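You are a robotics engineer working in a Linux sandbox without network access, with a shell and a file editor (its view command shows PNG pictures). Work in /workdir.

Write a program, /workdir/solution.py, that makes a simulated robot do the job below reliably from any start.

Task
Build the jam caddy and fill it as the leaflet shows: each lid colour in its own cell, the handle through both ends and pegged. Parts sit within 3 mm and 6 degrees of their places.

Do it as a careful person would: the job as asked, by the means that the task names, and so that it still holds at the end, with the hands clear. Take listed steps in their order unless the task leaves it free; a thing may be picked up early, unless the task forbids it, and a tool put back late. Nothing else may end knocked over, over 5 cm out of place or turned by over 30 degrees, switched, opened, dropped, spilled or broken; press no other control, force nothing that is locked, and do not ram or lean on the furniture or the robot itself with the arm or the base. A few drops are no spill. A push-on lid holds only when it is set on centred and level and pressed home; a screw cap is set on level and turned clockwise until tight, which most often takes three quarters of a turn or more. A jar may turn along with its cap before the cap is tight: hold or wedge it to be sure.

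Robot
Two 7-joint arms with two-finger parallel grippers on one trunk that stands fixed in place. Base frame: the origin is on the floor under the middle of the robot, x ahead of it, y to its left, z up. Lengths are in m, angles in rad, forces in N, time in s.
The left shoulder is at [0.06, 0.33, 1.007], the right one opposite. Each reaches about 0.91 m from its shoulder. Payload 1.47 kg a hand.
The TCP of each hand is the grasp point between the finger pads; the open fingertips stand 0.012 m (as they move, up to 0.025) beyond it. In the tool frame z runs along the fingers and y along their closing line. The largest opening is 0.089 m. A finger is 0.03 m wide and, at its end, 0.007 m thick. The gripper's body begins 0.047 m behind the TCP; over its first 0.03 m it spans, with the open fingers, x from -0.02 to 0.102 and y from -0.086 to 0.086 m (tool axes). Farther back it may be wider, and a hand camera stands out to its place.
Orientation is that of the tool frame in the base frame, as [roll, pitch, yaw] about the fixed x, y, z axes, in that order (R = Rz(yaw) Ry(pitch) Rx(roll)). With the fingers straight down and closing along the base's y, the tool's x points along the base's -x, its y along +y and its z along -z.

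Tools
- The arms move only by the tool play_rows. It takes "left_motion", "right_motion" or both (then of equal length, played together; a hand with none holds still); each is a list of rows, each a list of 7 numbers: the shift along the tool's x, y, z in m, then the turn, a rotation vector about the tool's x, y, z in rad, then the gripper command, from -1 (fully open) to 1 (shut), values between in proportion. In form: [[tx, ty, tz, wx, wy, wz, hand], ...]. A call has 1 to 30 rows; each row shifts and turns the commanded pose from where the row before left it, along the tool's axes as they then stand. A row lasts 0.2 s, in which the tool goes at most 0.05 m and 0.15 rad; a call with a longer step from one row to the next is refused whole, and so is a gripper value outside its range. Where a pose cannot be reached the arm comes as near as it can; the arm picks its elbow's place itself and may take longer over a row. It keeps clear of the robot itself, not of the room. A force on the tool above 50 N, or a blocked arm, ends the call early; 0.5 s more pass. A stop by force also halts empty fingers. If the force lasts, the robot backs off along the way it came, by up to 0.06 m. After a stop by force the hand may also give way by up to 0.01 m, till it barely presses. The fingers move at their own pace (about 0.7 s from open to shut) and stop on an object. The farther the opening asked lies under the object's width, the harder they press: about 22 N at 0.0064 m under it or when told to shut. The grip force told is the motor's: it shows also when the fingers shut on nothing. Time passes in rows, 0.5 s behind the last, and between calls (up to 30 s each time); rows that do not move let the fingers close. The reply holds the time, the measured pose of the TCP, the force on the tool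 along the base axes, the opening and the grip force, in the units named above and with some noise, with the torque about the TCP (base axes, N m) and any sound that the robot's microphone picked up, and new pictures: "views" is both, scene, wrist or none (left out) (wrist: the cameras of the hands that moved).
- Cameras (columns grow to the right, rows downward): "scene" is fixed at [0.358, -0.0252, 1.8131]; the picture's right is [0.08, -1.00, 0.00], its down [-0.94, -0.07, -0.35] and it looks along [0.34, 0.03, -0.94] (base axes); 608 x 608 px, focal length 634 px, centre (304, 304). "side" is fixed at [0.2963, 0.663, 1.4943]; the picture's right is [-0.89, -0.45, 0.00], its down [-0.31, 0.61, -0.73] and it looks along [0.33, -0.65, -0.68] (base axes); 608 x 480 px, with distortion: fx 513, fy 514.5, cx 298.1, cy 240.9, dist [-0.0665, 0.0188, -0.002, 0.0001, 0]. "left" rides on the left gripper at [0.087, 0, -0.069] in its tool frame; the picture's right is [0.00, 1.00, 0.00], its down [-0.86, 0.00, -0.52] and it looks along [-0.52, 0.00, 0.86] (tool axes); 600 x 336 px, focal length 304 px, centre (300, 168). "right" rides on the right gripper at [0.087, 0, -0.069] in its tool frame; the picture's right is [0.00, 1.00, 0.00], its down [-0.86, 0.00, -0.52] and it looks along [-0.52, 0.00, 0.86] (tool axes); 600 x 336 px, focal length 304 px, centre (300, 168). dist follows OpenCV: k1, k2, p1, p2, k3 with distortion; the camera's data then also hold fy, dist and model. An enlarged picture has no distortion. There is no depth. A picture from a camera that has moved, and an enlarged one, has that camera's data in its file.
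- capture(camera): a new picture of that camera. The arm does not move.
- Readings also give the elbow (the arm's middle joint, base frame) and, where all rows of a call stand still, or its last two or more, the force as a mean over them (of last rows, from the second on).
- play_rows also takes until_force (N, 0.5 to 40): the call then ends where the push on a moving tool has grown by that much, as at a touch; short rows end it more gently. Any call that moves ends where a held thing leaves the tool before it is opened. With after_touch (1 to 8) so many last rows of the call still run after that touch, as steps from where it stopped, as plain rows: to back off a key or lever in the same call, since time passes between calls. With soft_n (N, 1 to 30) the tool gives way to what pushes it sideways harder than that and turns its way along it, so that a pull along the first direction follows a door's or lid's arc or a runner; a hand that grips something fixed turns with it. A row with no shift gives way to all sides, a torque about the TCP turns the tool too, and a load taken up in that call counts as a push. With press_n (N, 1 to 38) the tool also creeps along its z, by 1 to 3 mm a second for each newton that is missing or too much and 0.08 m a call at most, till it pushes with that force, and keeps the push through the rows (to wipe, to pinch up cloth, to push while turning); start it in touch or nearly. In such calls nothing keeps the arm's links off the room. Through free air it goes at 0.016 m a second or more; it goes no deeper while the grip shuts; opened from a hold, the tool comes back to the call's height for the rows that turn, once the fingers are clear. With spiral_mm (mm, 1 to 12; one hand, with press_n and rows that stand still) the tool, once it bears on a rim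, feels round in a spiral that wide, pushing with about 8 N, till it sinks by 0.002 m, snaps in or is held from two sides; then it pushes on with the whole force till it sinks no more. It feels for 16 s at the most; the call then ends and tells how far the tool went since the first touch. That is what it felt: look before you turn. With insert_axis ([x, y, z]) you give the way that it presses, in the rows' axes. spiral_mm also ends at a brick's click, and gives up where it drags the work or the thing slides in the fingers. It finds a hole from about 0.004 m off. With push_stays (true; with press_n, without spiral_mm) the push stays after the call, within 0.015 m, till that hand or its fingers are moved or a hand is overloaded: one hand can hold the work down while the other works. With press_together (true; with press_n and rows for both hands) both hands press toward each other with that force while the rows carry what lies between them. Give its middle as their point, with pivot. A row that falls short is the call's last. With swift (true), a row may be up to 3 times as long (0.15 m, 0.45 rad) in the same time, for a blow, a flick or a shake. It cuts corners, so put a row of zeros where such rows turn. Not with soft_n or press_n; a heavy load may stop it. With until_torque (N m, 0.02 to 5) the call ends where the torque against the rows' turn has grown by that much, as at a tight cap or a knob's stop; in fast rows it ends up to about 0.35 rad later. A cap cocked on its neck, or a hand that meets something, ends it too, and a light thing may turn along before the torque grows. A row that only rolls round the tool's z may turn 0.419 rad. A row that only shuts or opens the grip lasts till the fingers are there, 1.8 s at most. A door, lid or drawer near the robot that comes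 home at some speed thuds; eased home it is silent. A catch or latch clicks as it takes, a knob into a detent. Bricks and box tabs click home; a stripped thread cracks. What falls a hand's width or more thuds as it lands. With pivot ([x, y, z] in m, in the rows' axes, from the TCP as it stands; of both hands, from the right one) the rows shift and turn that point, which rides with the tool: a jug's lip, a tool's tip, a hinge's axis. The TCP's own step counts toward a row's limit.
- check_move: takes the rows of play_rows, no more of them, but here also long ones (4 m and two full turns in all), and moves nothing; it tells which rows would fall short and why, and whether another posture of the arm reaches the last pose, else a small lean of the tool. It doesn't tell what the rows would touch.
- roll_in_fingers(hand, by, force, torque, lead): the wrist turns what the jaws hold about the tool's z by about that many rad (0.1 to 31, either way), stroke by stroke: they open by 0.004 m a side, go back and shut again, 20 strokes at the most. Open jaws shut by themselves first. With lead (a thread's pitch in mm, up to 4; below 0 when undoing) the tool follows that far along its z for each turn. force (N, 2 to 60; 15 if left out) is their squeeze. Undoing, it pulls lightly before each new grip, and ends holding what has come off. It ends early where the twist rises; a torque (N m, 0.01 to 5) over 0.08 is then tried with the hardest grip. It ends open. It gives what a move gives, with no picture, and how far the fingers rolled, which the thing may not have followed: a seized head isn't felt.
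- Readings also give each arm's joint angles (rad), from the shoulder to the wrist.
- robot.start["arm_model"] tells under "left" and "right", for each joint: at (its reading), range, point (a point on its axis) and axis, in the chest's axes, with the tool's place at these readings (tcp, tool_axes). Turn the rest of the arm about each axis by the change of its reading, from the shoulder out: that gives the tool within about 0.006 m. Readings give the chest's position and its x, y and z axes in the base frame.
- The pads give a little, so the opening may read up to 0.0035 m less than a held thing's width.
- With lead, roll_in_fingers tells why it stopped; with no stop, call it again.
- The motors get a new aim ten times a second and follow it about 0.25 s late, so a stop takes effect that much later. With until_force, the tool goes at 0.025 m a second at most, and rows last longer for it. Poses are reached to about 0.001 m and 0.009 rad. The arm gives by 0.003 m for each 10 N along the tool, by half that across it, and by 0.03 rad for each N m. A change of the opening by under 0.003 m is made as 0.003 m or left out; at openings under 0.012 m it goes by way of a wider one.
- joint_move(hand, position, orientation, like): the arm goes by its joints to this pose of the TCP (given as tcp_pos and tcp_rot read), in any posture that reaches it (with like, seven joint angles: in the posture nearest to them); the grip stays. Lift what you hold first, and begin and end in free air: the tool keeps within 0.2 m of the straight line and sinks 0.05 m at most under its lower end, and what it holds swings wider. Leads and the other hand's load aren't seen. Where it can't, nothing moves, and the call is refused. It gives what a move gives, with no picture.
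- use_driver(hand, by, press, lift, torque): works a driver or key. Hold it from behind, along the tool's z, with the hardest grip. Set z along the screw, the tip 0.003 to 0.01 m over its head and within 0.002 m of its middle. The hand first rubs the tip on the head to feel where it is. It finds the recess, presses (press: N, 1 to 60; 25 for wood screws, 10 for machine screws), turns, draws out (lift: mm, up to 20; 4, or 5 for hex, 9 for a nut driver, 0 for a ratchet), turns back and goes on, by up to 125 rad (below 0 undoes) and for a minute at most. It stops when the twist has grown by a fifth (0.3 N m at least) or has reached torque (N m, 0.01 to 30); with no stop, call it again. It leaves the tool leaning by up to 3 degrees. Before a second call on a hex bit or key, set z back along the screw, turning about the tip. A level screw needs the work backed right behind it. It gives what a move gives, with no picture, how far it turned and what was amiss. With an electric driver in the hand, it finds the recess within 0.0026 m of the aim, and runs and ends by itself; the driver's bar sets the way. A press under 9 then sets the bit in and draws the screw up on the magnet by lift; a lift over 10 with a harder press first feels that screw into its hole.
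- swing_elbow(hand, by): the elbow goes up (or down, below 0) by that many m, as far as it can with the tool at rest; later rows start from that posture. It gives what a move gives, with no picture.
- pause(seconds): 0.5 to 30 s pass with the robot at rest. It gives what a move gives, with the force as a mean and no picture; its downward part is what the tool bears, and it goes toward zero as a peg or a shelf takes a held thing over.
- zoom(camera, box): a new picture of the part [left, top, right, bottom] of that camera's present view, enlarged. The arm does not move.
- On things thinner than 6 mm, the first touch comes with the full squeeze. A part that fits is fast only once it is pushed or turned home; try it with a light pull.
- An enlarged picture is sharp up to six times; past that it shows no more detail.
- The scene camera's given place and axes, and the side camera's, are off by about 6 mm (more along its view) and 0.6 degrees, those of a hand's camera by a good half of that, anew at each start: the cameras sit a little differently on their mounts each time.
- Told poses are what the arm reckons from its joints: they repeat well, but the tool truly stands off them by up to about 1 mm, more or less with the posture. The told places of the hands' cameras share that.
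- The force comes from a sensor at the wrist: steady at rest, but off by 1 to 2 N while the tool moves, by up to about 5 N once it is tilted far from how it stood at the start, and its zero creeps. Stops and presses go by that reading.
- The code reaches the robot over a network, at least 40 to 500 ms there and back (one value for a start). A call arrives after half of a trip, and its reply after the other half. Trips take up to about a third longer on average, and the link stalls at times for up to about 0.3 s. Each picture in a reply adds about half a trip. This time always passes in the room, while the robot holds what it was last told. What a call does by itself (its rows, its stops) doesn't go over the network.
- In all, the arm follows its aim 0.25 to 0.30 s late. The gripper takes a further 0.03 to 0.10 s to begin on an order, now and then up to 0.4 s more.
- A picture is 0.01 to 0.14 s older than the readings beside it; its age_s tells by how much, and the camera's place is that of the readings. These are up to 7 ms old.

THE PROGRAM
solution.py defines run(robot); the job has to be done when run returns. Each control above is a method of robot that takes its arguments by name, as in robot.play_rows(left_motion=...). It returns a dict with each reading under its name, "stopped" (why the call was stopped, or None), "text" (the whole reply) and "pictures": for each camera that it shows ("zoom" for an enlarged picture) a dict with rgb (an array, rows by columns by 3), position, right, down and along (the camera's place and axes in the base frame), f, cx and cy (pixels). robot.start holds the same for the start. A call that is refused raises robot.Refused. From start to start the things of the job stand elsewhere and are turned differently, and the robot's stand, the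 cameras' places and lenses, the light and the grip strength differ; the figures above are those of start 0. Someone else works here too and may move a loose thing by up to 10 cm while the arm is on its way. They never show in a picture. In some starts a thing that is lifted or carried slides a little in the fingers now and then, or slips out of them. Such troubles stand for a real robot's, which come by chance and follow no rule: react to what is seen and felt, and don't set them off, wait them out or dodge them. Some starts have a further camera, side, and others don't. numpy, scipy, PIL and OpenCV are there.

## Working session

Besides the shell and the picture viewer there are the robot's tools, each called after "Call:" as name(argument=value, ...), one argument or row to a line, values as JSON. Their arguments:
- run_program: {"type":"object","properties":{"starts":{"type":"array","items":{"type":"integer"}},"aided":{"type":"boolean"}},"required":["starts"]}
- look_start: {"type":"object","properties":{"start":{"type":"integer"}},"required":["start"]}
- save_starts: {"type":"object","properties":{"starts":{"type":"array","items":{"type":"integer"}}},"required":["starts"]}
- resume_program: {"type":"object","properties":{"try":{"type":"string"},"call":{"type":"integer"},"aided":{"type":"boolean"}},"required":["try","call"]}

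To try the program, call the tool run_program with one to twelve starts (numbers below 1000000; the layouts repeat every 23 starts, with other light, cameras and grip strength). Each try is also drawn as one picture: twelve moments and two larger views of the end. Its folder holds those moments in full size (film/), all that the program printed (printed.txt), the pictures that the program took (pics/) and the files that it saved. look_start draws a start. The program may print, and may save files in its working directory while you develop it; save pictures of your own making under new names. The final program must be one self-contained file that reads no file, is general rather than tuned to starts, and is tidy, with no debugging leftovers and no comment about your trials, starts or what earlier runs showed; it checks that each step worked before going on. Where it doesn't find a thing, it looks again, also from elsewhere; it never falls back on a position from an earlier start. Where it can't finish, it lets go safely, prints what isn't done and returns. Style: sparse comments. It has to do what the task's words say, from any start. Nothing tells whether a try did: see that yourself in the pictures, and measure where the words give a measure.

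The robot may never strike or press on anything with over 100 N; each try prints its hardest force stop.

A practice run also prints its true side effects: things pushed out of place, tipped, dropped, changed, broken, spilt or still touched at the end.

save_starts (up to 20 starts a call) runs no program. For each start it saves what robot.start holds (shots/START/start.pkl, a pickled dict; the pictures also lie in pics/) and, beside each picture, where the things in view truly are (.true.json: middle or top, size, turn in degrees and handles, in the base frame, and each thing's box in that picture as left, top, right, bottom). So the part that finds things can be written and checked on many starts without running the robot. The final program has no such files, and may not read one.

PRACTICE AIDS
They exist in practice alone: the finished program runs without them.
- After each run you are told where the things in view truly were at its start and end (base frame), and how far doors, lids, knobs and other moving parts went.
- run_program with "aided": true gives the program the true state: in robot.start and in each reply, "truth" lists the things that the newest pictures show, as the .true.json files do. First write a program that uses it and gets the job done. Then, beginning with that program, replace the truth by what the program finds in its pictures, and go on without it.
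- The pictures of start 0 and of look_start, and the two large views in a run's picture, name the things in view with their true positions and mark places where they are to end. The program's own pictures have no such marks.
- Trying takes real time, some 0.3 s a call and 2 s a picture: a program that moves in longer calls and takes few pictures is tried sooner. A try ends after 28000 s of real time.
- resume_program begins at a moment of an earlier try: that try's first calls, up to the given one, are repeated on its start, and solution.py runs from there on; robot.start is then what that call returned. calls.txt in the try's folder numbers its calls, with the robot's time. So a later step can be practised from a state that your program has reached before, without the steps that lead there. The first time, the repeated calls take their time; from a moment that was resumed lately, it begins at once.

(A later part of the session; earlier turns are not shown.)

```bash
cd /workdir && cat src/5_job.py | sed -n 480,960p
```

```text
            thing.pose = shift(*(thing.pose - planned)[:3, 3]) @ planned
        if apart(thing.shape, planned, thing.pose) > 20:
            return False
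        rack = self.racks.pop(thing, None)
        if rack and norm((rack.pose - thing.pose)[:3, 3]) < 20:
            rack.pose = thing.pose
        T, seen = thing.pose @ inv(planned) @ T, thing.pose
        hand.grip(width + play)
        near = withdrawn(T, 35, slant)
        hand.move(near, guard=None if self.roomy(hand, near) else 6)
        if not self.glance(hand, thing, 0):
            hand.move(hand.within_reach(withdrawn(T, 75, slant)))
            if not self.glance(hand, thing, 0):
                return False
        hand.move(T, guard=6)
        if norm((hand.pose - T)[:3, 3]) < 3.5 and hand.pinch(width, loosely):
            thing.pose = seen
            return True
        hand.move(hand.within_reach(withdrawn(hand.aim, 75, slant)), stride=15)
        return False

    def draw_frame_near(self, tolerance=13):
        """Slide the frame to the near edge of the board, where both hands reach all of it."""
        frame, goal = self.frame, shift(*apply(self.board.pose, WORKPLACE))
        for _ in range(6):
            frame.pose = frame.pose @ turn(z=180 * round(heading(frame.pose) / 180))
            if apart(frame.shape, frame.pose, goal) < tolerance:
                return
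            _, hand, H = cheapest((-min(40, hand.spare_reach(frame.pose @ H)), hand, H)
                                  for lean in (20, 30, 40, 50) for hand in self.hands if not hand.load
                                  for H in [shift(0, 89.3 * hand.sign, PEAK) @ tool(180, lean)])
            self.park(self.other(hand))
            if self.approach(hand, frame, 7.9, frame.pose @ H, play=37):
                end = shift(*goal[:2, 3], frame.pose[2, 3])
                hand.move(*(T @ inv(frame.pose) @ hand.aim for T in (shift(0.7 * (frame.pose - end)[0, 3]) @ end, end)),
                          stride=12)
                frame.pose = end
                hand.grip(30)
                hand.move(raised(hand.aim, 70))
                hand.grip(OPEN)
                self.behold(hand, frame)
        raise Trouble("the frame cannot be brought within reach")

    def take(self, thing):
        """Pick a loose thing up; one that lies awkwardly is first moved to a free spot. Returns the hand."""
        for _ in range(3):
            choice = self.choose(thing) if thing.misses < 4 else None
            hand, width, T, slant, held = choice or self.choose_anyhow(thing)
            if self.on_own_side(hand, T):
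                self.watch(self.other(hand), thing)
            else:
                self.park(self.other(hand))
            if self.approach(hand, thing, width, T, 16 if choice else 12, slant, loosely=not choice):
                hand.hold(thing, held, width)
                way, start = -T[:3, 2] if slant else UP, hand.pose
                if not hand.step(25 * way, stride=8, guard=12) and (hand.pose - start)[:3, 3] @ way < 20:
                    self.release(hand, None, slant)
                    break
                hand.move(hand.within_reach(shift(*(50 * way)) @ hand.aim), stride=20)
                thing.misses = 0
                if choice:
                    return hand
                self.set_down(hand)
                self.locate(thing)
            else:
                thing.misses += 1
                if not stands(thing.pose):
                    self.lose(thing)
                    self.locate(thing)
        self.lose(thing)
        raise Trouble(f"the fingers do not get hold of the {thing.name}")

    def hand_over(self, giver, thing, M, width, H):
        """Pass the held thing to the other hand, which takes it from a better side. Returns that hand."""
        taker = self.other(giver)
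        self.park(taker)
        self.travel(giver, M @ inv(thing.pose))
        taker.grip(width + 16)
        self.travel(taker, M @ H @ shift(z=-90))
        views = [self.rig.look(hand.side) for hand in self.hands]
        views.append(self.rig.look("scene", apply(M, thing.shape.corners)))
        seen = scan(views, thing, self.world, span(6, 1.5), span(12, 1.5), span(6, 1.5), 0, 0, 0)
        settle(views, thing, self.world, [(thing.pose, COARSE), (seen, FINE)], 6 * (2,))
        T = self.place(thing) @ H
        taker.move(T @ shift(z=-45))
        if not (taker.move(T, guard=4) and taker.pinch(width, loosely=True)):
            taker.move(T @ shift(z=-90))
            self.park(taker)
            raise Trouble(f"the {thing.name} does not pass to the other hand")
        giver.load = None
        taker.hold(thing, inv(H), width)
        giver.grip(giver.opening + 12)
        giver.move(giver.aim @ shift(z=-90), stride=15)
        self.park(giver)
        giver.grip(OPEN)
        return taker

    def fetch(self, thing):
        """Get the thing into a hand that can set it in. Returns the hand and the goal, spun to suit."""
        hand = self.rig.hands.get(thing.parent) or self.take(thing)
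        for _ in range(4):
            cost, goal, _ = self.ending(hand, thing, hand.width, inv(thing.pose))
            if cost < USELESS + 5:
                if not self.on_own_side(hand, hand.pose):
                    self.park(hand)
                self.watch(self.other(hand), thing)
                return hand, goal
            meeting = self.meeting(hand, thing)
            if not meeting:
                break
            hand = self.hand_over(hand, thing, *meeting)
        self.set_down(hand)
        raise Trouble(f"the {thing.name} is not the right way up")

    # ------------------------------------------------------------ setting in

    def line_up(self, hand, thing, where, way=-UP, point=(0, 0, 0)):
        """Look and correct until the held thing stands at where(), judged at that point of it."""
        for _ in range(3):
            self.inspect(hand, thing)
            off = apart(thing.shape, self.place(thing), where())
            if off > 2.5 and not hand.move(where() @ inv(thing.pose), guard=5):
                hand.step(-6 * way)
                continue
            hand.trim(where() @ inv(thing.pose), apply(thing.pose, point), way)
            if off < 4:
                break

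    def ease(self, hand, way, lead, across):
        """Feel the held thing past a rim that lies lead ahead; where it catches, try beside."""
        calm, origin, aimed = hand.feel(), hand.pose[:3, 3], hand.aim[:3, 3]
        nudges, depth, clear = iter(NUDGES), lead + 2, 0
        while clear < 2:
            arrived = hand.step(way * round(depth - (hand.aim[:3, 3] - aimed) @ way), stride=3, guard=3, rest=3)
            push = (calm - hand.force) @ way if arrived else np.inf
            if push < 0.7:
                clear, depth = clear + 1, depth + 2
                continue
            nudge = next(nudges, None)
            if nudge is None:
                return False
            back = hand.aim if push < 1.5 else shift(*(-2 * way)) @ hand.aim
            aside = (origin + nudge @ across - hand.pose[:3, 3]) * (np.abs(way) < 0.5)
            hand.move(back, shift(*aside) @ back)
            clear = -1
        return True

    def seat(self, hand, thing, goal):
        """Lower the held thing into its place.

        The long divider passes between the ends askew. A short one first straddles it beside the notch.
        """
        entry, rim = RIMS[thing.kind]
        swing = 22 * (thing.kind == "long divider")
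        beside = -4 * np.sign(goal[1, 3]) * (thing.kind == "short divider")

        def over(height, angle=0.0):
            return self.place(thing.base) @ shift(0, beside, height) @ goal @ turn(z=angle)

        def level():
            return (inv(over(0)) @ self.place(thing))[2, 3]

        self.travel(hand, self.above(hand, over(entry, swing) @ inv(thing.pose)))
        self.inspect(hand, thing)
        if thing.kind == "peg" and self.misfit(thing.base)[0] > IN_PLACE:
            raise Trouble("the handle has shifted")
        hand.move(over(110 if swing else entry + 20, swing) @ inv(thing.pose))
        hand.move(over(entry + 1, swing) @ inv(thing.pose), guard=5)
        if swing:
            self.inspect(hand, thing)
            hand.move(over(entry + 1) @ inv(thing.pose), guard=5)
        for _ in range(2):
            self.line_up(hand, thing, lambda: over(entry))
            entered = self.ease(hand, -UP, round(level() - rim), AHEAD if beside else LEVEL)
            if entered and beside:
                hand.step((0, -beside, 0), stride=2, guard=5)
                entered = self.ease(hand, -UP, round(level() - NOTCH_Z), LEVEL)
            if entered and thing.kind == "peg":
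                self.sink_peg(hand, thing, level)
            elif entered:
                hand.step(-UP * (level() + 3), stride=10, guard=6)
            if level() < (12 if thing.kind == "peg" else 6):
                return
            hand.step(UP * (entry + 3 - level()), stride=10)
        raise Trouble(f"the {thing.name} does not go in")

    def sink_peg(self, hand, peg, level):
        """Centre the handle by the peg that has entered it, turn the fingers clear of the end, and lower the peg."""
        bar, before, along = peg.base, hand.pose, self.frame.pose[:3, 1]
        off = (inv(self.frame.pose) @ self.place(bar))[1, 3]
        if abs(off) > 0.6:
            hand.step(along * -round(off), stride=2, guard=4)
            bar.pose = shift(y=(hand.pose - before)[:3, 3] @ along) @ bar.pose
        if hand.step(UP * round(SHORT["peg"][2] - level()), guard=3):
            pivot, angles = apply(hand.aim @ peg.pose, 5 * UP), np.linspace(0, -PEG_TURN * hand.sign, 12)[1:]
            hand.move(*(about(pivot, turn(z=angle)) @ hand.aim for angle in angles), guard=6)
            hand.step(-UP * round(level()), stride=4, guard=3)

    def release(self, hand, parent, slant=False):
        thing, hand.load = hand.load, None
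        self.attach(thing, parent)
        hand.grip(hand.opening + 8)
        hand.move(hand.within_reach(withdrawn(hand.aim, 50, slant)), stride=15)
        hand.grip(OPEN)

    def thread(self, bar):
        """Pass the handle through both ends from the right. Returns the hand."""
        hand, goal = self.right, bar.goal

        def short_by(distance):
            return self.frame.pose @ shift(y=-distance) @ goal

        def to_go():
            return -(inv(self.frame.pose) @ self.place(bar))[1, 3]

        def push(distance, **options):
            return hand.step(self.frame.pose[:3, 1] * distance, stride=5, **options)

        hole = apply(inv(self.place(bar)) @ self.frame.pose, (0, -GABLE_OUT, HOLE_Z)) - bar.shape.middle
        if hand.load or norm(hole[::2]) > 6 or abs(hole[1]) > 119:
            hand, goal = self.fetch(bar)
            self.travel(hand, short_by(119 + GABLE_OUT + 25) @ inv(bar.pose))
            self.inspect(hand, bar)
        else:
            bar.pose = bar.pose @ self.misfit(bar)[1]
            self.take_end(bar)
            hand.move(short_by(to_go()) @ inv(bar.pose), guard=8)
        tip = apply(inv(goal), (0, 119, HOLE_Z))
        try:
            for face in (119 + GABLE_OUT, 119 - GABLE_IN):
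                for attempt in range(4):
                    if to_go() < face - 3:
                        break
                    if attempt == 3:
                        raise Trouble("the handle does not go through")
                    hand.move(short_by(face + 6) @ inv(bar.pose), stride=10, guard=8)
                    self.line_up(hand, bar, lambda: short_by(face + 4), self.frame.pose[:3, 1], tip)
                    if self.ease(hand, self.frame.pose[:3, 1], round(to_go() - face + 2), UPRIGHT):
                        break
                    push(to_go() - face - 6)
        except Trouble:
            if hand.load:
                push(to_go() - 119 - GABLE_OUT - 15, guard=10)
            raise
        room = -GABLE_OUT - 20 - apply(inv(self.frame.pose) @ hand.pose, (0, 0, tip_reach(16)))[1]
        if room < to_go():
            push(room, guard=8)
            self.release(hand, self.frame)
            self.take_end(bar)
        try:
            for _ in range(4):
                push(round(to_go()), guard=10)
                self.inspect(hand, bar)
                if abs(to_go()) < 0.7:
                    break
        finally:
            if hand.load:
                self.release(hand, self.frame)
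        return hand

    def take_end(self, bar):
        """Pinch the right end of the handle where it stands out of the frame."""
        hand, too_far = self.right, max(0.0, (inv(self.frame.pose) @ self.place(bar))[1, 3])
        self.watch(self.left, bar)
        T = self.place(bar) @ self.misfit(bar)[1] @ turn(z=180) @ grasp(16.0, -2, 115 + too_far, 10)
        self.travel(hand, raised(T, 40))
        hand.grip(30)
        if not (hand.move(T, guard=6) and hand.pinch(16.0)):
            raise Trouble("the handle's end is not between the fingers")
        hand.hold(bar, inv(hand.pose) @ self.place(bar), 16.0)

    def centre_jar(self, hand, jar):
        """Slide a jar that has been knocked aside to the middle of its cell."""
        cost, _, T = cheapest(self.ending(hand, jar, *choice) for choice in grasps("jar", TOP))
        if cost < USELESS + 5:
            self.travel(hand, raised(T, 50))
            hand.grip(53)
            if hand.move(shift(*(self.place(jar) - self.frame.pose @ jar.goal)[:2, 3]) @ T, guard=6) and hand.pinch(45):
                hand.move(T, guard=3)
                hand.grip(53)
                jar.pose = jar.goal
            hand.move(withdrawn(hand.aim, 50), stride=15)
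            hand.grip(OPEN)

    def sits(self, hand, thing):
        """Whether a thing that was let go shows at its goal, below which it cannot be."""
        self.inspect(hand, thing)
        x, y, z = (thing.pose - thing.goal)[:3, 3]
        if thing.kind == "jar" and np.hypot(x, y) > 2.1 and self.misfit(thing)[0] < 7:
            self.centre_jar(hand, thing)
            self.inspect(hand, thing)
        if thing.kind == "peg" and abs(y) > 2.5 > np.hypot(x, z):  # It is down in its hole, so the handle has slid.
            thing.base.pose, thing.pose = thing.base.pose @ shift(y=y), shift(y=-y) @ thing.pose
            self.inspect(hand, thing)
        thing.pose = raised(thing.pose, max(0.0, (thing.goal - thing.pose)[2, 3]))
        return self.misfit(thing)[0] < IN_PLACE

    def confirm(self, hand, thing):
        """See that a thing sits at its goal, if need be from further off, and count it as done."""
        expected = thing.pose
        with suppress(Trouble):
            if self.sits(hand, thing):
                return self.accept(thing)
        thing.pose = expected
        self.watch(hand, thing)
        if self.sits(hand, thing):
            return self.accept(thing)
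        if thing.kind in PLAY:
            self.attach(thing, None)
        raise Trouble(f"the {thing.name} does not sit in its place")

    def accept(self, thing):
        thing.pose = thing.pose @ self.misfit(thing)[1]
        self.attach(thing, thing.base)
        self.done.append(thing)

    def set_in(self, thing):
        """Bring a part to its goal from wherever it is."""
        if thing.kind == "peg" and self.misfit(thing.base)[0] > IN_PLACE:
            if self.right.load is thing:
                self.set_down(self.right)
            self.thread(thing.base)
        if thing not in self.world:
            self.recover(thing)
        if thing.parent is None and self.misfit(thing)[0] < IN_PLACE:
            return self.accept(thing)
        if thing.kind == "handle":
            hand = self.thread(thing)
        else:
            hand, goal = self.fetch(thing)
            self.seat(hand, thing, goal)
            self.release(hand, thing.base)
            if thing.kind == "peg":  # Once let go, it rights itself in its hole.
                thing.pose = goal
        self.watch(self.other(hand), thing)
        self.confirm(hand, thing)

    def review(self, thing):
        """Look at a jar or a peg once more, from outside. Tells whether it had to be set in again."""
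        if thing not in self.done:
            self.set_in(thing)
            return True
        for hand, peg in zip(self.hands, self.parts[-2:]):
            self.watch(hand, peg if thing.kind == "peg" else thing)
        self.done.remove(thing)
        self.confirm(self.right if thing.kind == "jar" else self.nearest_hand(self.place(thing)[:3, 3]), thing)
        return False

    # ------------------------------------------------------------ the whole

    def prepare(self):
        """Find everything, fetch the frame, and list the parts with their goals in the leaflet's order."""
        self.survey()
        plan = self.read_leaflet()
        for hand in self.hands:
            self.calibrate(hand, 1)
        self.draw_frame_near()
        for hand in sorted(self.hands, key=lambda hand: -hand.pose[0, 3]):
            self.calibrate(hand, 4)
        self.calibrate_scene()
        self.draw_frame_near()
        things, parts = self.find_parts(), []

        def add(name, base, goal):
            thing = next(t for t in things if t.name == name and t not in parts)
            thing.base, thing.goal, thing.home = base, goal, thing.pose[:3, 3]
            parts.append(thing)
            return thing

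        for side in BOTH:
            add("slat", self.frame, shift(side * SLAT_X, 0, FLOOR))
        spine = add("long divider", self.frame, shift(z=FLOOR))
        for side in BOTH:
            add("short divider", spine, shift(y=-side * NOTCH_Y) @ turn(z=90))
        for (row, column), colour in plan.items():
            add(f"{colour} jar", self.frame, shift((2 * row - 1) * CELL_X, (column - 1) * CELL_Y, FLOOR))
        bar = add("handle", self.frame, shift(z=HOLE_Z - 8))
        for side in BOTH:
            add("peg", bar, shift(0, side * PEG_Y, 16 - PEG_SHAFT))
        self.parts = parts

    def clear_hands(self):
        """Note what has fallen, and take both hands up and out of the way."""
        for thing in [t for t in self.world if t.parent and t not in (*self.done, self.left.load, self.right.load)]:
            self.lose(thing)
        for hand in sorted(self.hands, key=lambda hand: hand.pose[2, 3]):
            if not hand.load:
                hand.grip(max(hand.opening + 8, 20))
            if hand.pose[0, 3] > 500 and not hand.move(self.above(hand, hand.aim), guard=10):
                raise Trouble(f"the {hand.side} hand does not come free")
            self.park(hand)
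            if not hand.load:
                hand.grip(OPEN)

    def free_spot(self, hand):
        """The tool's pose that stands what it holds on a free part of the board, or tips it off its head there."""
        thing, options = hand.load, []
        others = [(o.shape, self.place(o)) for o in self.world if o not in (thing, self.board)]
        on_its_head = thing.kind in ROUND and tilt(self.place(thing)) > 135
        for yaw, lean in itertools.product(range(90, 271, 45), (40,) if on_its_head else (0, 20)):
            S = turn(y=-lean) @ turn(z=yaw - heading(hand.pose)) @ hand.pose
            corners = apply(S @ thing.pose, thing.shape.corners)
            S = shift(*-corners.mean(0)[:2], -corners[:, 2].min()) @ S
            extent = np.abs(corners - corners.mean(0))[:, :2].max(0)
            for x, y in itertools.product(range(-200, 21, 20), range(-40, 421, 20)):
                T, margin = self.board.pose @ shift(x, y * hand.sign) @ S, min(BOARD_HALF - np.abs((x, y)) - extent)
                if hand.spare_reach(T) > 30 and margin > 25:
                    gaps = np.array([gap(thing.shape, T @ thing.pose, *other) for other in others])
                    stretch = max(0, 50 - max(h.spare_reach(shift(*T[:3, 3]) @ POINT_DOWN) for h in self.hands))
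                    options.append((sum(30 - gaps) / 4 + 50 * (gaps.min() < 5) + max(0, 80 - margin) / 4 + stretch / 4
                                    + lean / 10 + abs(y - 200) / 200, T))
        return cheapest((cost + self.strain(hand, raised(T, 5), hand.opening + 8, thing), T)
                        for cost, T in sorted(options, key=lambda option: option[0])[:200])[1]

    def set_down(self, hand):
        """Put down what the hand holds, and leave it to settle as it will."""
        thing, T = hand.load, self.free_spot(hand)
        self.park(self.other(hand))
        self.travel(hand, raised(T, 40))
        hand.move(raised(T, -25), guard=4)
        self.release(hand, None)
        self.lose(thing)

    def insist(self, step, *arguments):
        """Do a step; after any trouble, clear the hands, look at the frame, and try it again."""
        for attempt in range(1, ATTEMPTS + 1):
            try:
                if attempt > 1:
                    self.clear_hands()
                    if self.parts:
                        self.check_frame()
                return step(*arguments)
            except Trouble as trouble:
                if attempt == ATTEMPTS:
                    raise
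                print(f"Trying again: {trouble}.")

    def finish(self):
        """Leave nothing in the hands, and the hands clear."""
        for hand in self.hands:
            try:
                if hand.load:
                    self.clear_hands()
                    self.set_down(hand)
            except Trouble:
                if hand.load:
                    hand.move(raised(hand.aim, BOARD_Z - hand.aim[2, 3]), guard=4)
                    self.release(hand, None)
        self.clear_hands()

    def run(self):
        try:
            self.insist(self.prepare)
            for part in self.parts:
                self.insist(self.set_in, part)
                alike = [other for other in self.parts if other.kind == part.kind]
                if part.kind in ROUND and part is alike[-1]:
                    for _ in range(3):  # Setting one right may disturb another.
                        if not any([self.insist(self.review, other) for other in alike]):
                            break
            print("The caddy is built and filled.")
        except Exception as error:
            names = [part.name for part in self.parts if part not in self.done] or ["every part"]
            print(f"Not done, because {error}. Still to be set in: {', '.join(names)}.")
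        try:
            self.finish()
        except Trouble as trouble:
            print(f"The hands are not clear: {trouble}.")


def run(robot):
    Job(robot).run()
```

```bash
cd /workdir && cat src/3_arm.py src/4_world.py
```

```text
# ---------------------------------------------------------------- the robot

UPPER_ARM, FOREARM, WRIST_BACK, WRIST_SIDE = 297.7, 351.2, 247.0, 76.0


class Trouble(Exception):
    """A step that could not be finished."""


def tool(yaw, lean=0.0):
    """Fingers down. At yaw 90 the camera is on the right, at 180 on the far side; leaning raises it."""
    return turn(z=yaw) @ POINT_DOWN @ turn(y=lean)


def raised(T, height):
    return shift(z=height) @ T


def withdrawn(T, distance, slant=False):
    """The tool drawn back as straight up as its pads allow, or slantwise along its fingers."""
    way = -T[:3, 2] if slant else UP - T[2, 1] * T[:3, 1]
    return shift(*(distance * way / norm(way))) @ T


def camera_at(eye, target, yaw):
    """The tool's pose that points its camera from the eye at the target."""
    along = unit(target - eye)
    right = turn(z=yaw)[:3, 1]
    right = unit(right - along * (right @ along))
    T = shift(*eye)
    T[:3, :3] = np.c_[right, np.cross(along, right), along]
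    return T @ inv(HAND_CAMERA)


def steps_between(A, B, stride):
    """Poses from A to B; the hand turns by way of yaw 180, where the wrist has room."""
    a, b = heading(A) % 360, heading(B) % 360
    RA, RB = turn(z=-a) @ shift(*-A[:3, 3]) @ A, turn(z=-b) @ shift(*-B[:3, 3]) @ B
    angle = abs(b - a) + norm(untwist(inv(RA) @ RB)[3:])
    count = max(1, int(np.ceil(max(norm(B[:3, 3] - A[:3, 3]) / stride, angle / 7.5))))
    return [shift(*(A[:3, 3] + t * (B[:3, 3] - A[:3, 3]))) @ turn(z=a + t * (b - a)) @ blend(RA, RB, t)
            for t in np.arange(1, count + 1) / count]


class Hand:
    def __init__(self, rig, side, start):
        self.rig, self.side, self.sign = rig, side, 1 if side == "left" else -1
        self.shoulder = (np.array(start["chest position"]) + start["arm_model"][side]["point"][1]) * 1000
        self.command, self.load, self.width = -1.0, None, 0.0
        self.read(start)
        self.aim = self.pose

    def read(self, reply):
        if f"{self.side}_tcp_pos" in reply:
            self.pose = shift(*np.array(reply[f"{self.side}_tcp_pos"]) * 1000)
            self.pose[:3, :3] = Rotation.from_euler("xyz", reply[f"{self.side}_tcp_rot"]).as_matrix()
            self.opening = reply[f"{self.side}_width"] * 1000
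            self.force = np.array(reply.get(f"{self.side}_mean force", reply[f"{self.side}_ft_force"]))
            self.joints = np.array(reply[f"{self.side}_joint angles"])
            self.elbow = np.array(reply[f"{self.side}_elbow"]) * 1000

    def wrist(self, T):
        """From the shoulder to the end of the forearm."""
        back = apply(T, (0, 0, -WRIST_BACK)) - self.shoulder
        return back - WRIST_SIDE * unit(back - T[:3, 2] * (back @ T[:3, 2]))

    def spare_reach(self, T):
        return UPPER_ARM + FOREARM - norm(self.wrist(T))

    def wrist_bend(self, T):
        """The angle from the forearm to the tool, with the elbow on top. Near 0 the arm flails."""
        wrist = self.wrist(T)
        length = norm(wrist)
        corner = np.arccos(np.clip((length ** 2 + FOREARM ** 2 - UPPER_ARM ** 2) / (2 * length * FOREARM), -1, 1))
        pitch = np.arcsin(wrist[2] / length) - corner - 0.22
        return np.degrees(np.arccos(np.r_[np.cos(pitch) * unit(wrist[:2]), np.sin(pitch)] @ T[:3, 2]))

    def bearing(self, T):
        x, y, _ = apply(T, (0, 0, -WRIST_BACK)) - self.shoulder
        return np.degrees(np.arctan2(y, x))

    def wrist_turn(self, T):
        return heading(T) % 360 - 180 - self.bearing(T)

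    def within_reach(self, T):
        while self.spare_reach(T) < 15:
            T = shift(*(5 * unit(self.shoulder[:2] - T[:2, 3]))) @ T
        return T

    def play(self, steps, guard=None):
        """Play rows. Tells whether they ended at a touch."""
        rows = [[*map(float, s[:3] / 1000), *map(float, np.radians(s[3:])), self.command] for s in steps]
        options = {f"{self.side}_motion": rows} | ({"until_force": guard} if guard else {})
        stopped = self.rig.call("play_rows", **options)["stopped"] or ""
        if self.load and ("left the tool" in stopped or self.opening < self.width / 2):
            self.aim, thing, self.load = self.pose, self.load, None
            raise Trouble(f"the {thing.name} has slipped from the fingers")
        if "blocked" in stopped or (stopped and not guard and "left the tool" not in stopped):
            self.aim = self.pose
            raise Trouble(f"the {self.side} arm has met something")
        return bool(stopped)

    def move(self, *poses, stride=40.0, guard=None, rest=0):
        """Go through the poses, stopping at a push of guard newtons. Tells whether the hand got there."""
        path = [self.aim]
        for T in poses:
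            path += steps_between(path[-1], T, stride)
        steps = [untwist(inv(A) @ B) for A, B in zip(path, path[1:])] + rest * [np.zeros(6)]
        stopped = any(self.play(steps[i:i + 30], guard) for i in range(0, len(steps), 30))
        passed = (blend(A, B, t) for A, B in zip(path, path[1:]) for t in np.linspace(0, 1, 41))
        aim = min(passed, key=lambda T: norm(untwist(inv(T) @ self.pose))) if stopped else path[-1]
        miss = untwist(inv(aim) @ self.pose)
        on_track = norm(miss[:3]) < 3.5 and norm(miss[3:]) < 1.5
        self.aim = aim if on_track else self.pose
        return on_track and not stopped

    def step(self, by, **options):
        return self.move(shift(*by) @ self.aim, **options)

    def trim(self, T, point, way):
        """Bring a point of the tool as near to its place, across way, as the arm's steps of a millimetre allow."""
        for _ in range(2):
            angles = untwist(T @ inv(self.pose))[3:]
            angles[np.abs(angles) < 0.33] = 0
            swing = turn(*angles)
            off = apply(T, point) - self.pose[:3, 3] - apply(swing, self.pose[:3, :3] @ point)
            off = np.where(np.abs(off) < 0.6 + np.abs(way), 0, np.round(off))
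            if not (off.any() or angles.any()):
                break
            self.move(shift(*(self.aim[:3, 3] + off)) @ swing @ shift(*-self.aim[:3, 3]) @ self.aim, guard=5)

    def feel(self):
        self.play(np.zeros((3, 6)))
        return self.force

    def grip(self, opening):
        self.command = float(np.clip(1 - 2 * opening / OPEN, -1, 1))
        self.play(np.zeros((1, 6)))

    def pinch(self, width, loosely=False):
        """Shut the fingers. Tells whether something of that width is between them; if not, they open again."""
        before = self.opening
        self.grip(0)
        least, most = (2.5, width + 6) if loosely else (max(width - 3.5, width / 2), width + 2)
        if least < self.opening < most:
            return True
        self.grip(before)
        return False

    def hold(self, thing, pose, width):
        thing.parent, thing.pose, self.load, self.width = self.side, pose, thing, min(self.opening, width)

    def tuck(self):
        """Raise an elbow that has drifted outward."""
        outward = self.sign * unit(np.cross(UP, self.wrist(self.pose)))
        if (self.elbow - self.shoulder) @ outward > 50:
            self.rig.call("swing_elbow", hand=self.side, by=0.1)

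    def repose(self, T):
        """Go to T by the joints, ending with the elbow on top."""
        turns = np.radians([-self.bearing(T), self.wrist_turn(T)]) * self.sign
        try:
            self.rig.call("joint_move", hand=self.side, position=(T[:3, 3] / 1000).tolist(),
                          orientation=Rotation.from_matrix(T[:3, :3]).as_euler("xyz").tolist(),
                          like=[float(turns[0]), 0.0, 0.0, 1.8, 0.0, 1.3, float(turns[1])])
        except Trouble:
            return False
        self.aim = self.pose
        return norm(self.pose[:3, 3] - T[:3, 3]) < 10


class Rig:
    def __init__(self, robot):
        self.robot = robot
        self.hands = {side: Hand(self, side, robot.start) for side in ("left", "right")}
        self.mounts = {camera: Mount() for camera in ("scene", "left", "right")}
        self.lenses = {camera: View(camera, robot.start["pictures"][camera], mount, {})
                       for camera, mount in self.mounts.items()}

    def call(self, name, **arguments):
        try:
            reply = getattr(self.robot, name)(**arguments)
        except self.robot.Refused as refusal:
            raise Trouble(f"a call was refused ({refusal})") from refusal
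        for hand in self.hands.values():
            hand.read(reply)
        return reply

    def look(self, camera, points=None, most=4.0):
        """A new picture, enlarged onto the points if any are given."""
        lens = self.lenses[camera]
        size = lens.size
        if points is not None:
            if camera in self.hands:
                lens.told = self.hands[camera].pose @ HAND_CAMERA
            uv = lens.project(points)[0].clip(0, lens.size)
            low, high = uv.min(0), uv.max(0)
            size = lens.size * np.clip(((high - low + 16) / lens.size).max(), 1 / most, 1)
        if size[0] < 0.9 * lens.size[0]:
            corner = ((low + high - size) / 2).clip(0, lens.size - size)
            reply = self.call("zoom", camera=camera, box=[int(round(v)) for v in (*corner, *(corner + size))])
            picture = reply["pictures"]["zoom"]
        else:
            picture = self.call("capture", camera=camera)["pictures"][camera]
        view = View(camera, picture, lens.mount, {s: (h.pose, h.opening) for s, h in self.hands.items()}, lens)
        lens.cream = view.cream
        return view


# ---------------------------------------------------------------- what stands where

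PARTS = ([("handle", "wood")] + [("jar", colour) for colour in LIDS]
         + 2 * [("slat", "paint")] + 2 * [("short divider", "pine")] + [("long divider", "pine")]
         + 2 * [("peg", "pink")])
RESTING = {"handle": 10.0, "peg": 1.0}
TABLE_EDGE, LEAFLET_FOOT = -320, 110
# How far a pose may be off, for the fits.
ON_BOARD, IN_CADDY = (6, 6, 0.5, 0, 0, 3), (1.5, 1.5, 2, 1, 1, 1)
IN_HAND, HANGING = (0.4, 3, 3, 3, 0.5, 0.3), (0.4, 3, 3, 0.25, 0.25, 0.3)
OWN_VIEW, FAR_VIEW = (0.3, 0.3, 0.3, 0.04, 0.04, 0.04), (1, 1, 1, 0.1, 0.1, 0.1)
HAND_MOUNT, SCENE_MOUNT = (3, 3, 3, 0.4, 0.4, 0.4), (6, 6, 10, 0.6, 0.6, 0.6)


def bare(view, thing, world):
    """The pixels that show the near part of the board, with nothing known on it but the thing."""
    taken = [(o.shape, view.place(o)) for o in world if o is not thing and o.kind not in ("board", "holder")]
    where = apply(inv(world[0].pose), view.ground(view.grid * view.size, BOARD_Z))
    near_part = (where[..., 0] > -252) & (where[..., 0] < 62) & (np.abs(where[..., 1]) < 455)
    near_part = cv2.resize(near_part.astype(np.float32), view.rgb.shape[1::-1]) > 0.5
    return near_part & ~(view.cover(taken, 2) | view.cover(view.hand_shapes(), 5))


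def match(view, thing, world, guesses, reach, turns, cell):
    """The score and pose of each place near the guesses at which the thing's colour shows."""
    known, like, shape = bare(view, thing, world), view.colour(thing.colour), MARKS.get(thing.kind, thing.shape)
    turns = (0,) if thing.kind in ROUND else turns
    return [peak for guess in guesses for peak in spot(view, shape, like, known, guess, reach, turns, cell)]


def hidden(view, thing, world):
    """Whether too little of the thing would show in the picture to judge by."""
    return len(view.tint(thing, world)) < len(MARKS.get(thing.kind, thing.shape).core) / 5


def stands(pose):
    return tilt(pose) < 0.5 and pose[2, 3] < BOARD_Z + 11


def sight(view, thing, world, reach=0):
    """Fix a loose thing's pose from one picture, if it is within reach of where it was. Returns how well it shows."""
    before, standing = thing.pose, stands(thing.pose)
    starts = [(before, COARSE[2:])]
    if reach and standing:
        turns, cell = (span(6, 2), 1.0) if reach < 50 else (span(90, 5), 2.0)
        _, seen = match(view, thing, world, [before], reach, turns, cell)[0]
        if thing.kind == "frame":
            wide, turns = span(reach + 15, 1 + reach / 60), span(reach / 4, 1 + reach / 60)
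            starts.append((scan([view], thing, world, wide, wide, 0, 0, 0, turns), COARSE[2:]))
        for thing.pose in (before, seen):
            turns = 0 if thing.kind in ROUND else span(4, 1)
            starts.append((scan([view], thing, world, span(10, 1), span(18, 1.5), 0, 0, 0, turns), FINE))
        starts.append((seen, COARSE))
    elif reach:
        beside = np.array([shift(x, y) for x, y in itertools.product(span(5, 1), repeat=2)])
        starts.append((plainest([view], thing, world, beside @ before), FINE))
    share, tint = settle([view], thing, world, starts, ON_BOARD if standing else 6 * (0.7,))
    coloured = thing.kind == "frame" or tint > (0.1 if share > 0.8 else 0.25)
    if share > (0.62 - 0.17 * tint if reach and standing else 0.45) and (coloured or share > 0.7 and not standing):
        return share
    thing.pose = before
    return 0.0


def register(views, frame, world):
    """Fit the mount of a hand's camera and the frame to that camera's pictures. Tells whether they match."""
    mount, start, results = views[0].mount, raised(frame.pose, BOARD_Z - frame.pose[2, 3]), []
    free = {frame: (6, 6, 0.2, 0, 0, 3), mount: HAND_MOUNT}
    for depth in span(14, 7):
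        mount.pose, frame.pose = shift(z=depth), start
        frame.pose = scan(views[:1], frame, world, span(40, 2), span(40, 2), 0, 0, 0, span(3, 1.5))
        for count in range(len(views)):
            share, _ = fit(views[:count + 1], [frame], world, free, (10, 8) * (count > 0) + COARSE)[frame]
        results.append((share, mount.pose, frame.pose))
    _, mount.pose, frame.pose = max(results, key=lambda result: result[0])
    return fit(views, [frame], world, free | {view: OWN_VIEW for view in views})[frame][0] > 0.65


def sunk(view, thing, world):
    """How deep the thing would reach into any other."""
    others = [o for o in world if o is not thing and o.kind != "holder" and (thing.kind, o.kind) != ("peg", "handle")]
    return -min(gap(thing.shape, thing.pose, o.shape, view.place(o)) for o in others)


def facing(views, T):
    """The picture that has this place nearest to its middle."""
    return min(views, key=lambda view: norm(view.project(T[:3, 3])[0] - view.size / 2))


def search(views, thing, world):
    """Look for a standing thing all over the board, by its colour and then its edges. Tells whether it shows."""
    tiles = [world[0].pose @ shift(x, y, RESTING.get(thing.kind, 0)) for x in (-190, -50) for y in span(420, 140)]
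    owners = [facing(views, T) for T in tiles]
    results, tried = [], []
    for turns in ((0,), span(90, 10)):
        found = [(score, pose, view) for view in views for score, pose in
                 match(view, thing, world, [T for T, owner in zip(tiles, owners) if owner is view], 80, turns, 2.0)]
        found.sort(key=lambda peak: -peak[0])
        for score, pose, view in found[:14]:
            if score >= found[0][0] / 2 and all(apart(thing.shape, pose, other) > 8 for other in tried):
                tried.append(pose)
                thing.pose = pose
                share = sight(view, thing, world, 15) * (sunk(view, thing, world) < 5)
                if share > 0.8:
                    return True
                results.append((share * (1 + 0.4 * tinted([view], thing, world)), share, thing.pose))
        _, share, thing.pose = max(results, key=lambda result: result[0])
        if share > (0.5 if thing.kind in (*ROUND, "frame") else 0.66):
            return True
    return False


def changed(view, before):
    """How much each pixel differs from an earlier picture of the same view, by more than a shadow would."""
    now, then = (np.log(cv2.GaussianBlur(v.rgb.astype(np.float32), (0, 0), 1.5) + 12) for v in (view, before))
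    d = now - then - np.median(now - then, axis=(0, 1))
    return np.max([np.ptp(d, axis=2) / 0.22, d.mean(2) / 0.3, d.mean(2) / -1.2], axis=0).clip(0, 1)


def strays(view, thing, world, before=None):
    """Patches of the thing's colour that nothing known explains: area, place, picture and pixels of each."""
    odd = bare(view, thing, world).astype(np.float32)
    if before:
        new = changed(view, before) * ~view.cover(view.hand_shapes(), 8)
        for other in (o for o in world if o.parent):
            new *= 1 - view.cover([(other.shape, view.place(other))], 3) * (view.colour(other.colour) > 0.2)
        if thing.colour == "pine":
            new *= 1 - view.cover([(o.shape, o.pose) for o in world if o.kind == "frame"], 8) * view.colour("brown")
        odd = np.maximum(odd, new)
    found, least = [], 0.06 * np.sort(np.ptp(MARKS.get(thing.kind, thing.shape).corners, axis=0))[1:].prod()
    for centre, _, pixels in blobs(cv2.GaussianBlur(view.colour(thing.colour) * odd, (0, 0), 1.5), 12):
        point = view.ground(centre, BOARD_Z + 20)
        area = len(pixels) * (view.project(point)[1] / view.f) ** 2
        if area > least and TABLE_EDGE < apply(inv(world[0].pose), point)[0] < LEAFLET_FOOT:
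            found.append((area, point, view, pixels))
    return found


def placings(views, thing, pixels):
    """Poses of the thing's coloured part, unrolled, that lie behind these pixels of the last picture."""
    centre, heights = pixels.mean(0), BOARD_Z + np.arange(-6, 150, 3 if thing.kind in ROUND else 6)
    if thing.kind in ROUND:
        poses, line = [shift(*views[-1].ground(centre, z)) for z in heights], span(3, 3)
    else:
        way = np.linalg.svd(pixels - centre, full_matrices=False)[2][0]
        ends = centre + np.outer(np.percentile((pixels - centre) @ way, (1, 99)), way)
        poses, length = [], np.ptp(thing.shape.corners[:, 1])
        for levels in itertools.product(heights, heights):
            a, b = map(views[-1].ground, ends, levels)
            x, y, z = unit(b - a)
            if norm(b - a) < length + 20:
                poses += [shift(*(a + b) / 2) @ turn(z=np.degrees(np.arctan2(-x, y))) @ turn(x=np.degrees(np.arcsin(z)))
                          @ shift(y=s * (length - norm(b - a)) / 2) for s in (-1, 0, 1)]
        line = span(length / 2 - 5, 8)
    if not poses:
        return np.zeros((0, 4, 4))
    poses, votes, seen = np.array(poses), 0, 1
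    for view in views:
        uv = view.project(apply(poses, np.outer(line, (0, 1, 0))))[0]
        known = view.inside(uv) * (1 - sample(view.cover(view.hand_shapes(), 4).astype(np.float32), uv))
        votes, seen = votes + (known * sample(view.colour(thing.colour), uv)).sum(1), seen + known.sum(1)
    return poses[votes / seen > max(0.3, 0.8 * (votes / seen).max())]


def neck(views, pose):
    """How plainly the pale neck of a lying jar shows between lid and jam."""
    crest = 23 * unit(pose[2, :3] * (1, 1, 0)) + np.outer((37, 51, 42, 44, 46), UP)
    lines = np.array([apply(pose @ turn(z=a), crest) for a in span(40, 20)])
    pale = np.vstack([sample(view.tones.min(2), view.project(lines)[0]) for view in views])
    return np.median(pale[:, 2:].max(1) - pale[:, :2].max(1))


def holes(views, pose):
    """How plainly the handle's holes show, dark against the wood on either side."""
    total = 0
    for view in views:
        face = 16 * (apply(inv(pose), view.pose[:3, 3])[2] > 8)
        uv = view.project(apply(pose, [[(0, s * PEG_Y + y, face) for y in (0, -8, 8)] for s in BOTH]))[0]
        light = sample(view.tones[..., 0], uv)
        total += view.inside(uv).all(1) @ (1 - light[:, 0] / light[:, 1:].min(1)).clip(0)
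    return total


def recognise(views, thing, world, pixels):
    """Fit the thing, in any attitude, to a patch of its colour in the last picture. Tells whether it matches."""
    shape, mark, results = thing.shape, MARKS.get(thing.kind, thing.shape), []

    def below_ground(pose):
        return -height_over(world[0], apply(pose, shape.corners), -5).min()

    def judge(pose):
        thing.pose = raised(pose, max(0.0, below_ground(pose)))
        thing.pose = scan(views, thing, world, span(10, 2), span(15, 2.5), span(12, 2), 0, 0, 0)
        share, _ = fit(views, [thing], world, {thing: (10, 10, 10, 15, 15, 15)}, COARSE)[thing]
        pose, tint = thing.pose, tinted(views, thing, world)
        explained = views[-1].cover([(shape, pose)], 4)[pixels[:, 1], pixels[:, 0]].mean()
        depth = max(sunk(views[0], thing, world[1:]), below_ground(pose) / 3)
        thing.pose = raised(pose, 3.5)  # So that its edges on the ground count too.
        weight = sum(view.edges(thing, world)[-1].sum() for view in views)
        worth = (share - 0.35) * weight * (0.5 + tint) * (0.5 + explained) * np.clip(1.5 - depth / 4, 0.1, 1)
        plain = share > 0.5 and tint > (0.1 if share > 0.7 else 0.4)
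        results.append((worth, plain and explained > 0.5 and depth < 3, pose))

    poses = placings(views, thing, pixels)
    if not len(poses):
        return False
    if thing.kind in ROUND:
        attitudes = [np.eye(4), turn(x=180)] + [turn(z=a) @ turn(x=b) for a in range(0, 360, 30) for b in (45, 90)]
    else:
        attitudes = [turn(y=a) for a in range(0, 180, 15)]
    for T in attitudes:
        rolled = poses @ T @ shift(*-mark.middle)
        thing.pose = rolled[len(rolled) // 2]
        judge(plainest(views, thing, world, rolled))
    flip = about((mark if thing.kind == "peg" else shape).middle, turn(y=180))
    for _, _, pose in sorted(results, key=lambda result: -result[0])[:3]:
        judge(pose @ flip)
    _, matches, pose = max(results, key=lambda result: result[0])
    if thing.kind == "handle":
        pose = max(pose, pose @ about(shape.middle, turn(y=90)), key=lambda T: holes(views, T))
    if thing.kind == "jar" and 45 < tilt(pose) < 135:
        pose = max(pose, pose @ flip, key=lambda T: neck(views, T))
    elif thing.kind in ("jar", "slat", "handle"):
        pose = min(pose, pose @ flip, key=tilt)
    elif thing.kind == "peg" and 70 < tilt(pose) < 100 and apply(pose, mark.middle)[2] < BOARD_Z + 12:
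        axis = unit(np.cross(UP, pose[:3, 2]))  # It rests on the side of its head, which is the heavier end.
        pose = about(apply(pose, mark.middle), turn(*axis * (90 - tilt(pose)))) @ pose
    thing.pose = raised(pose, below_ground(pose) if below_ground(pose) > -5.5 else 0)
    return matches
```

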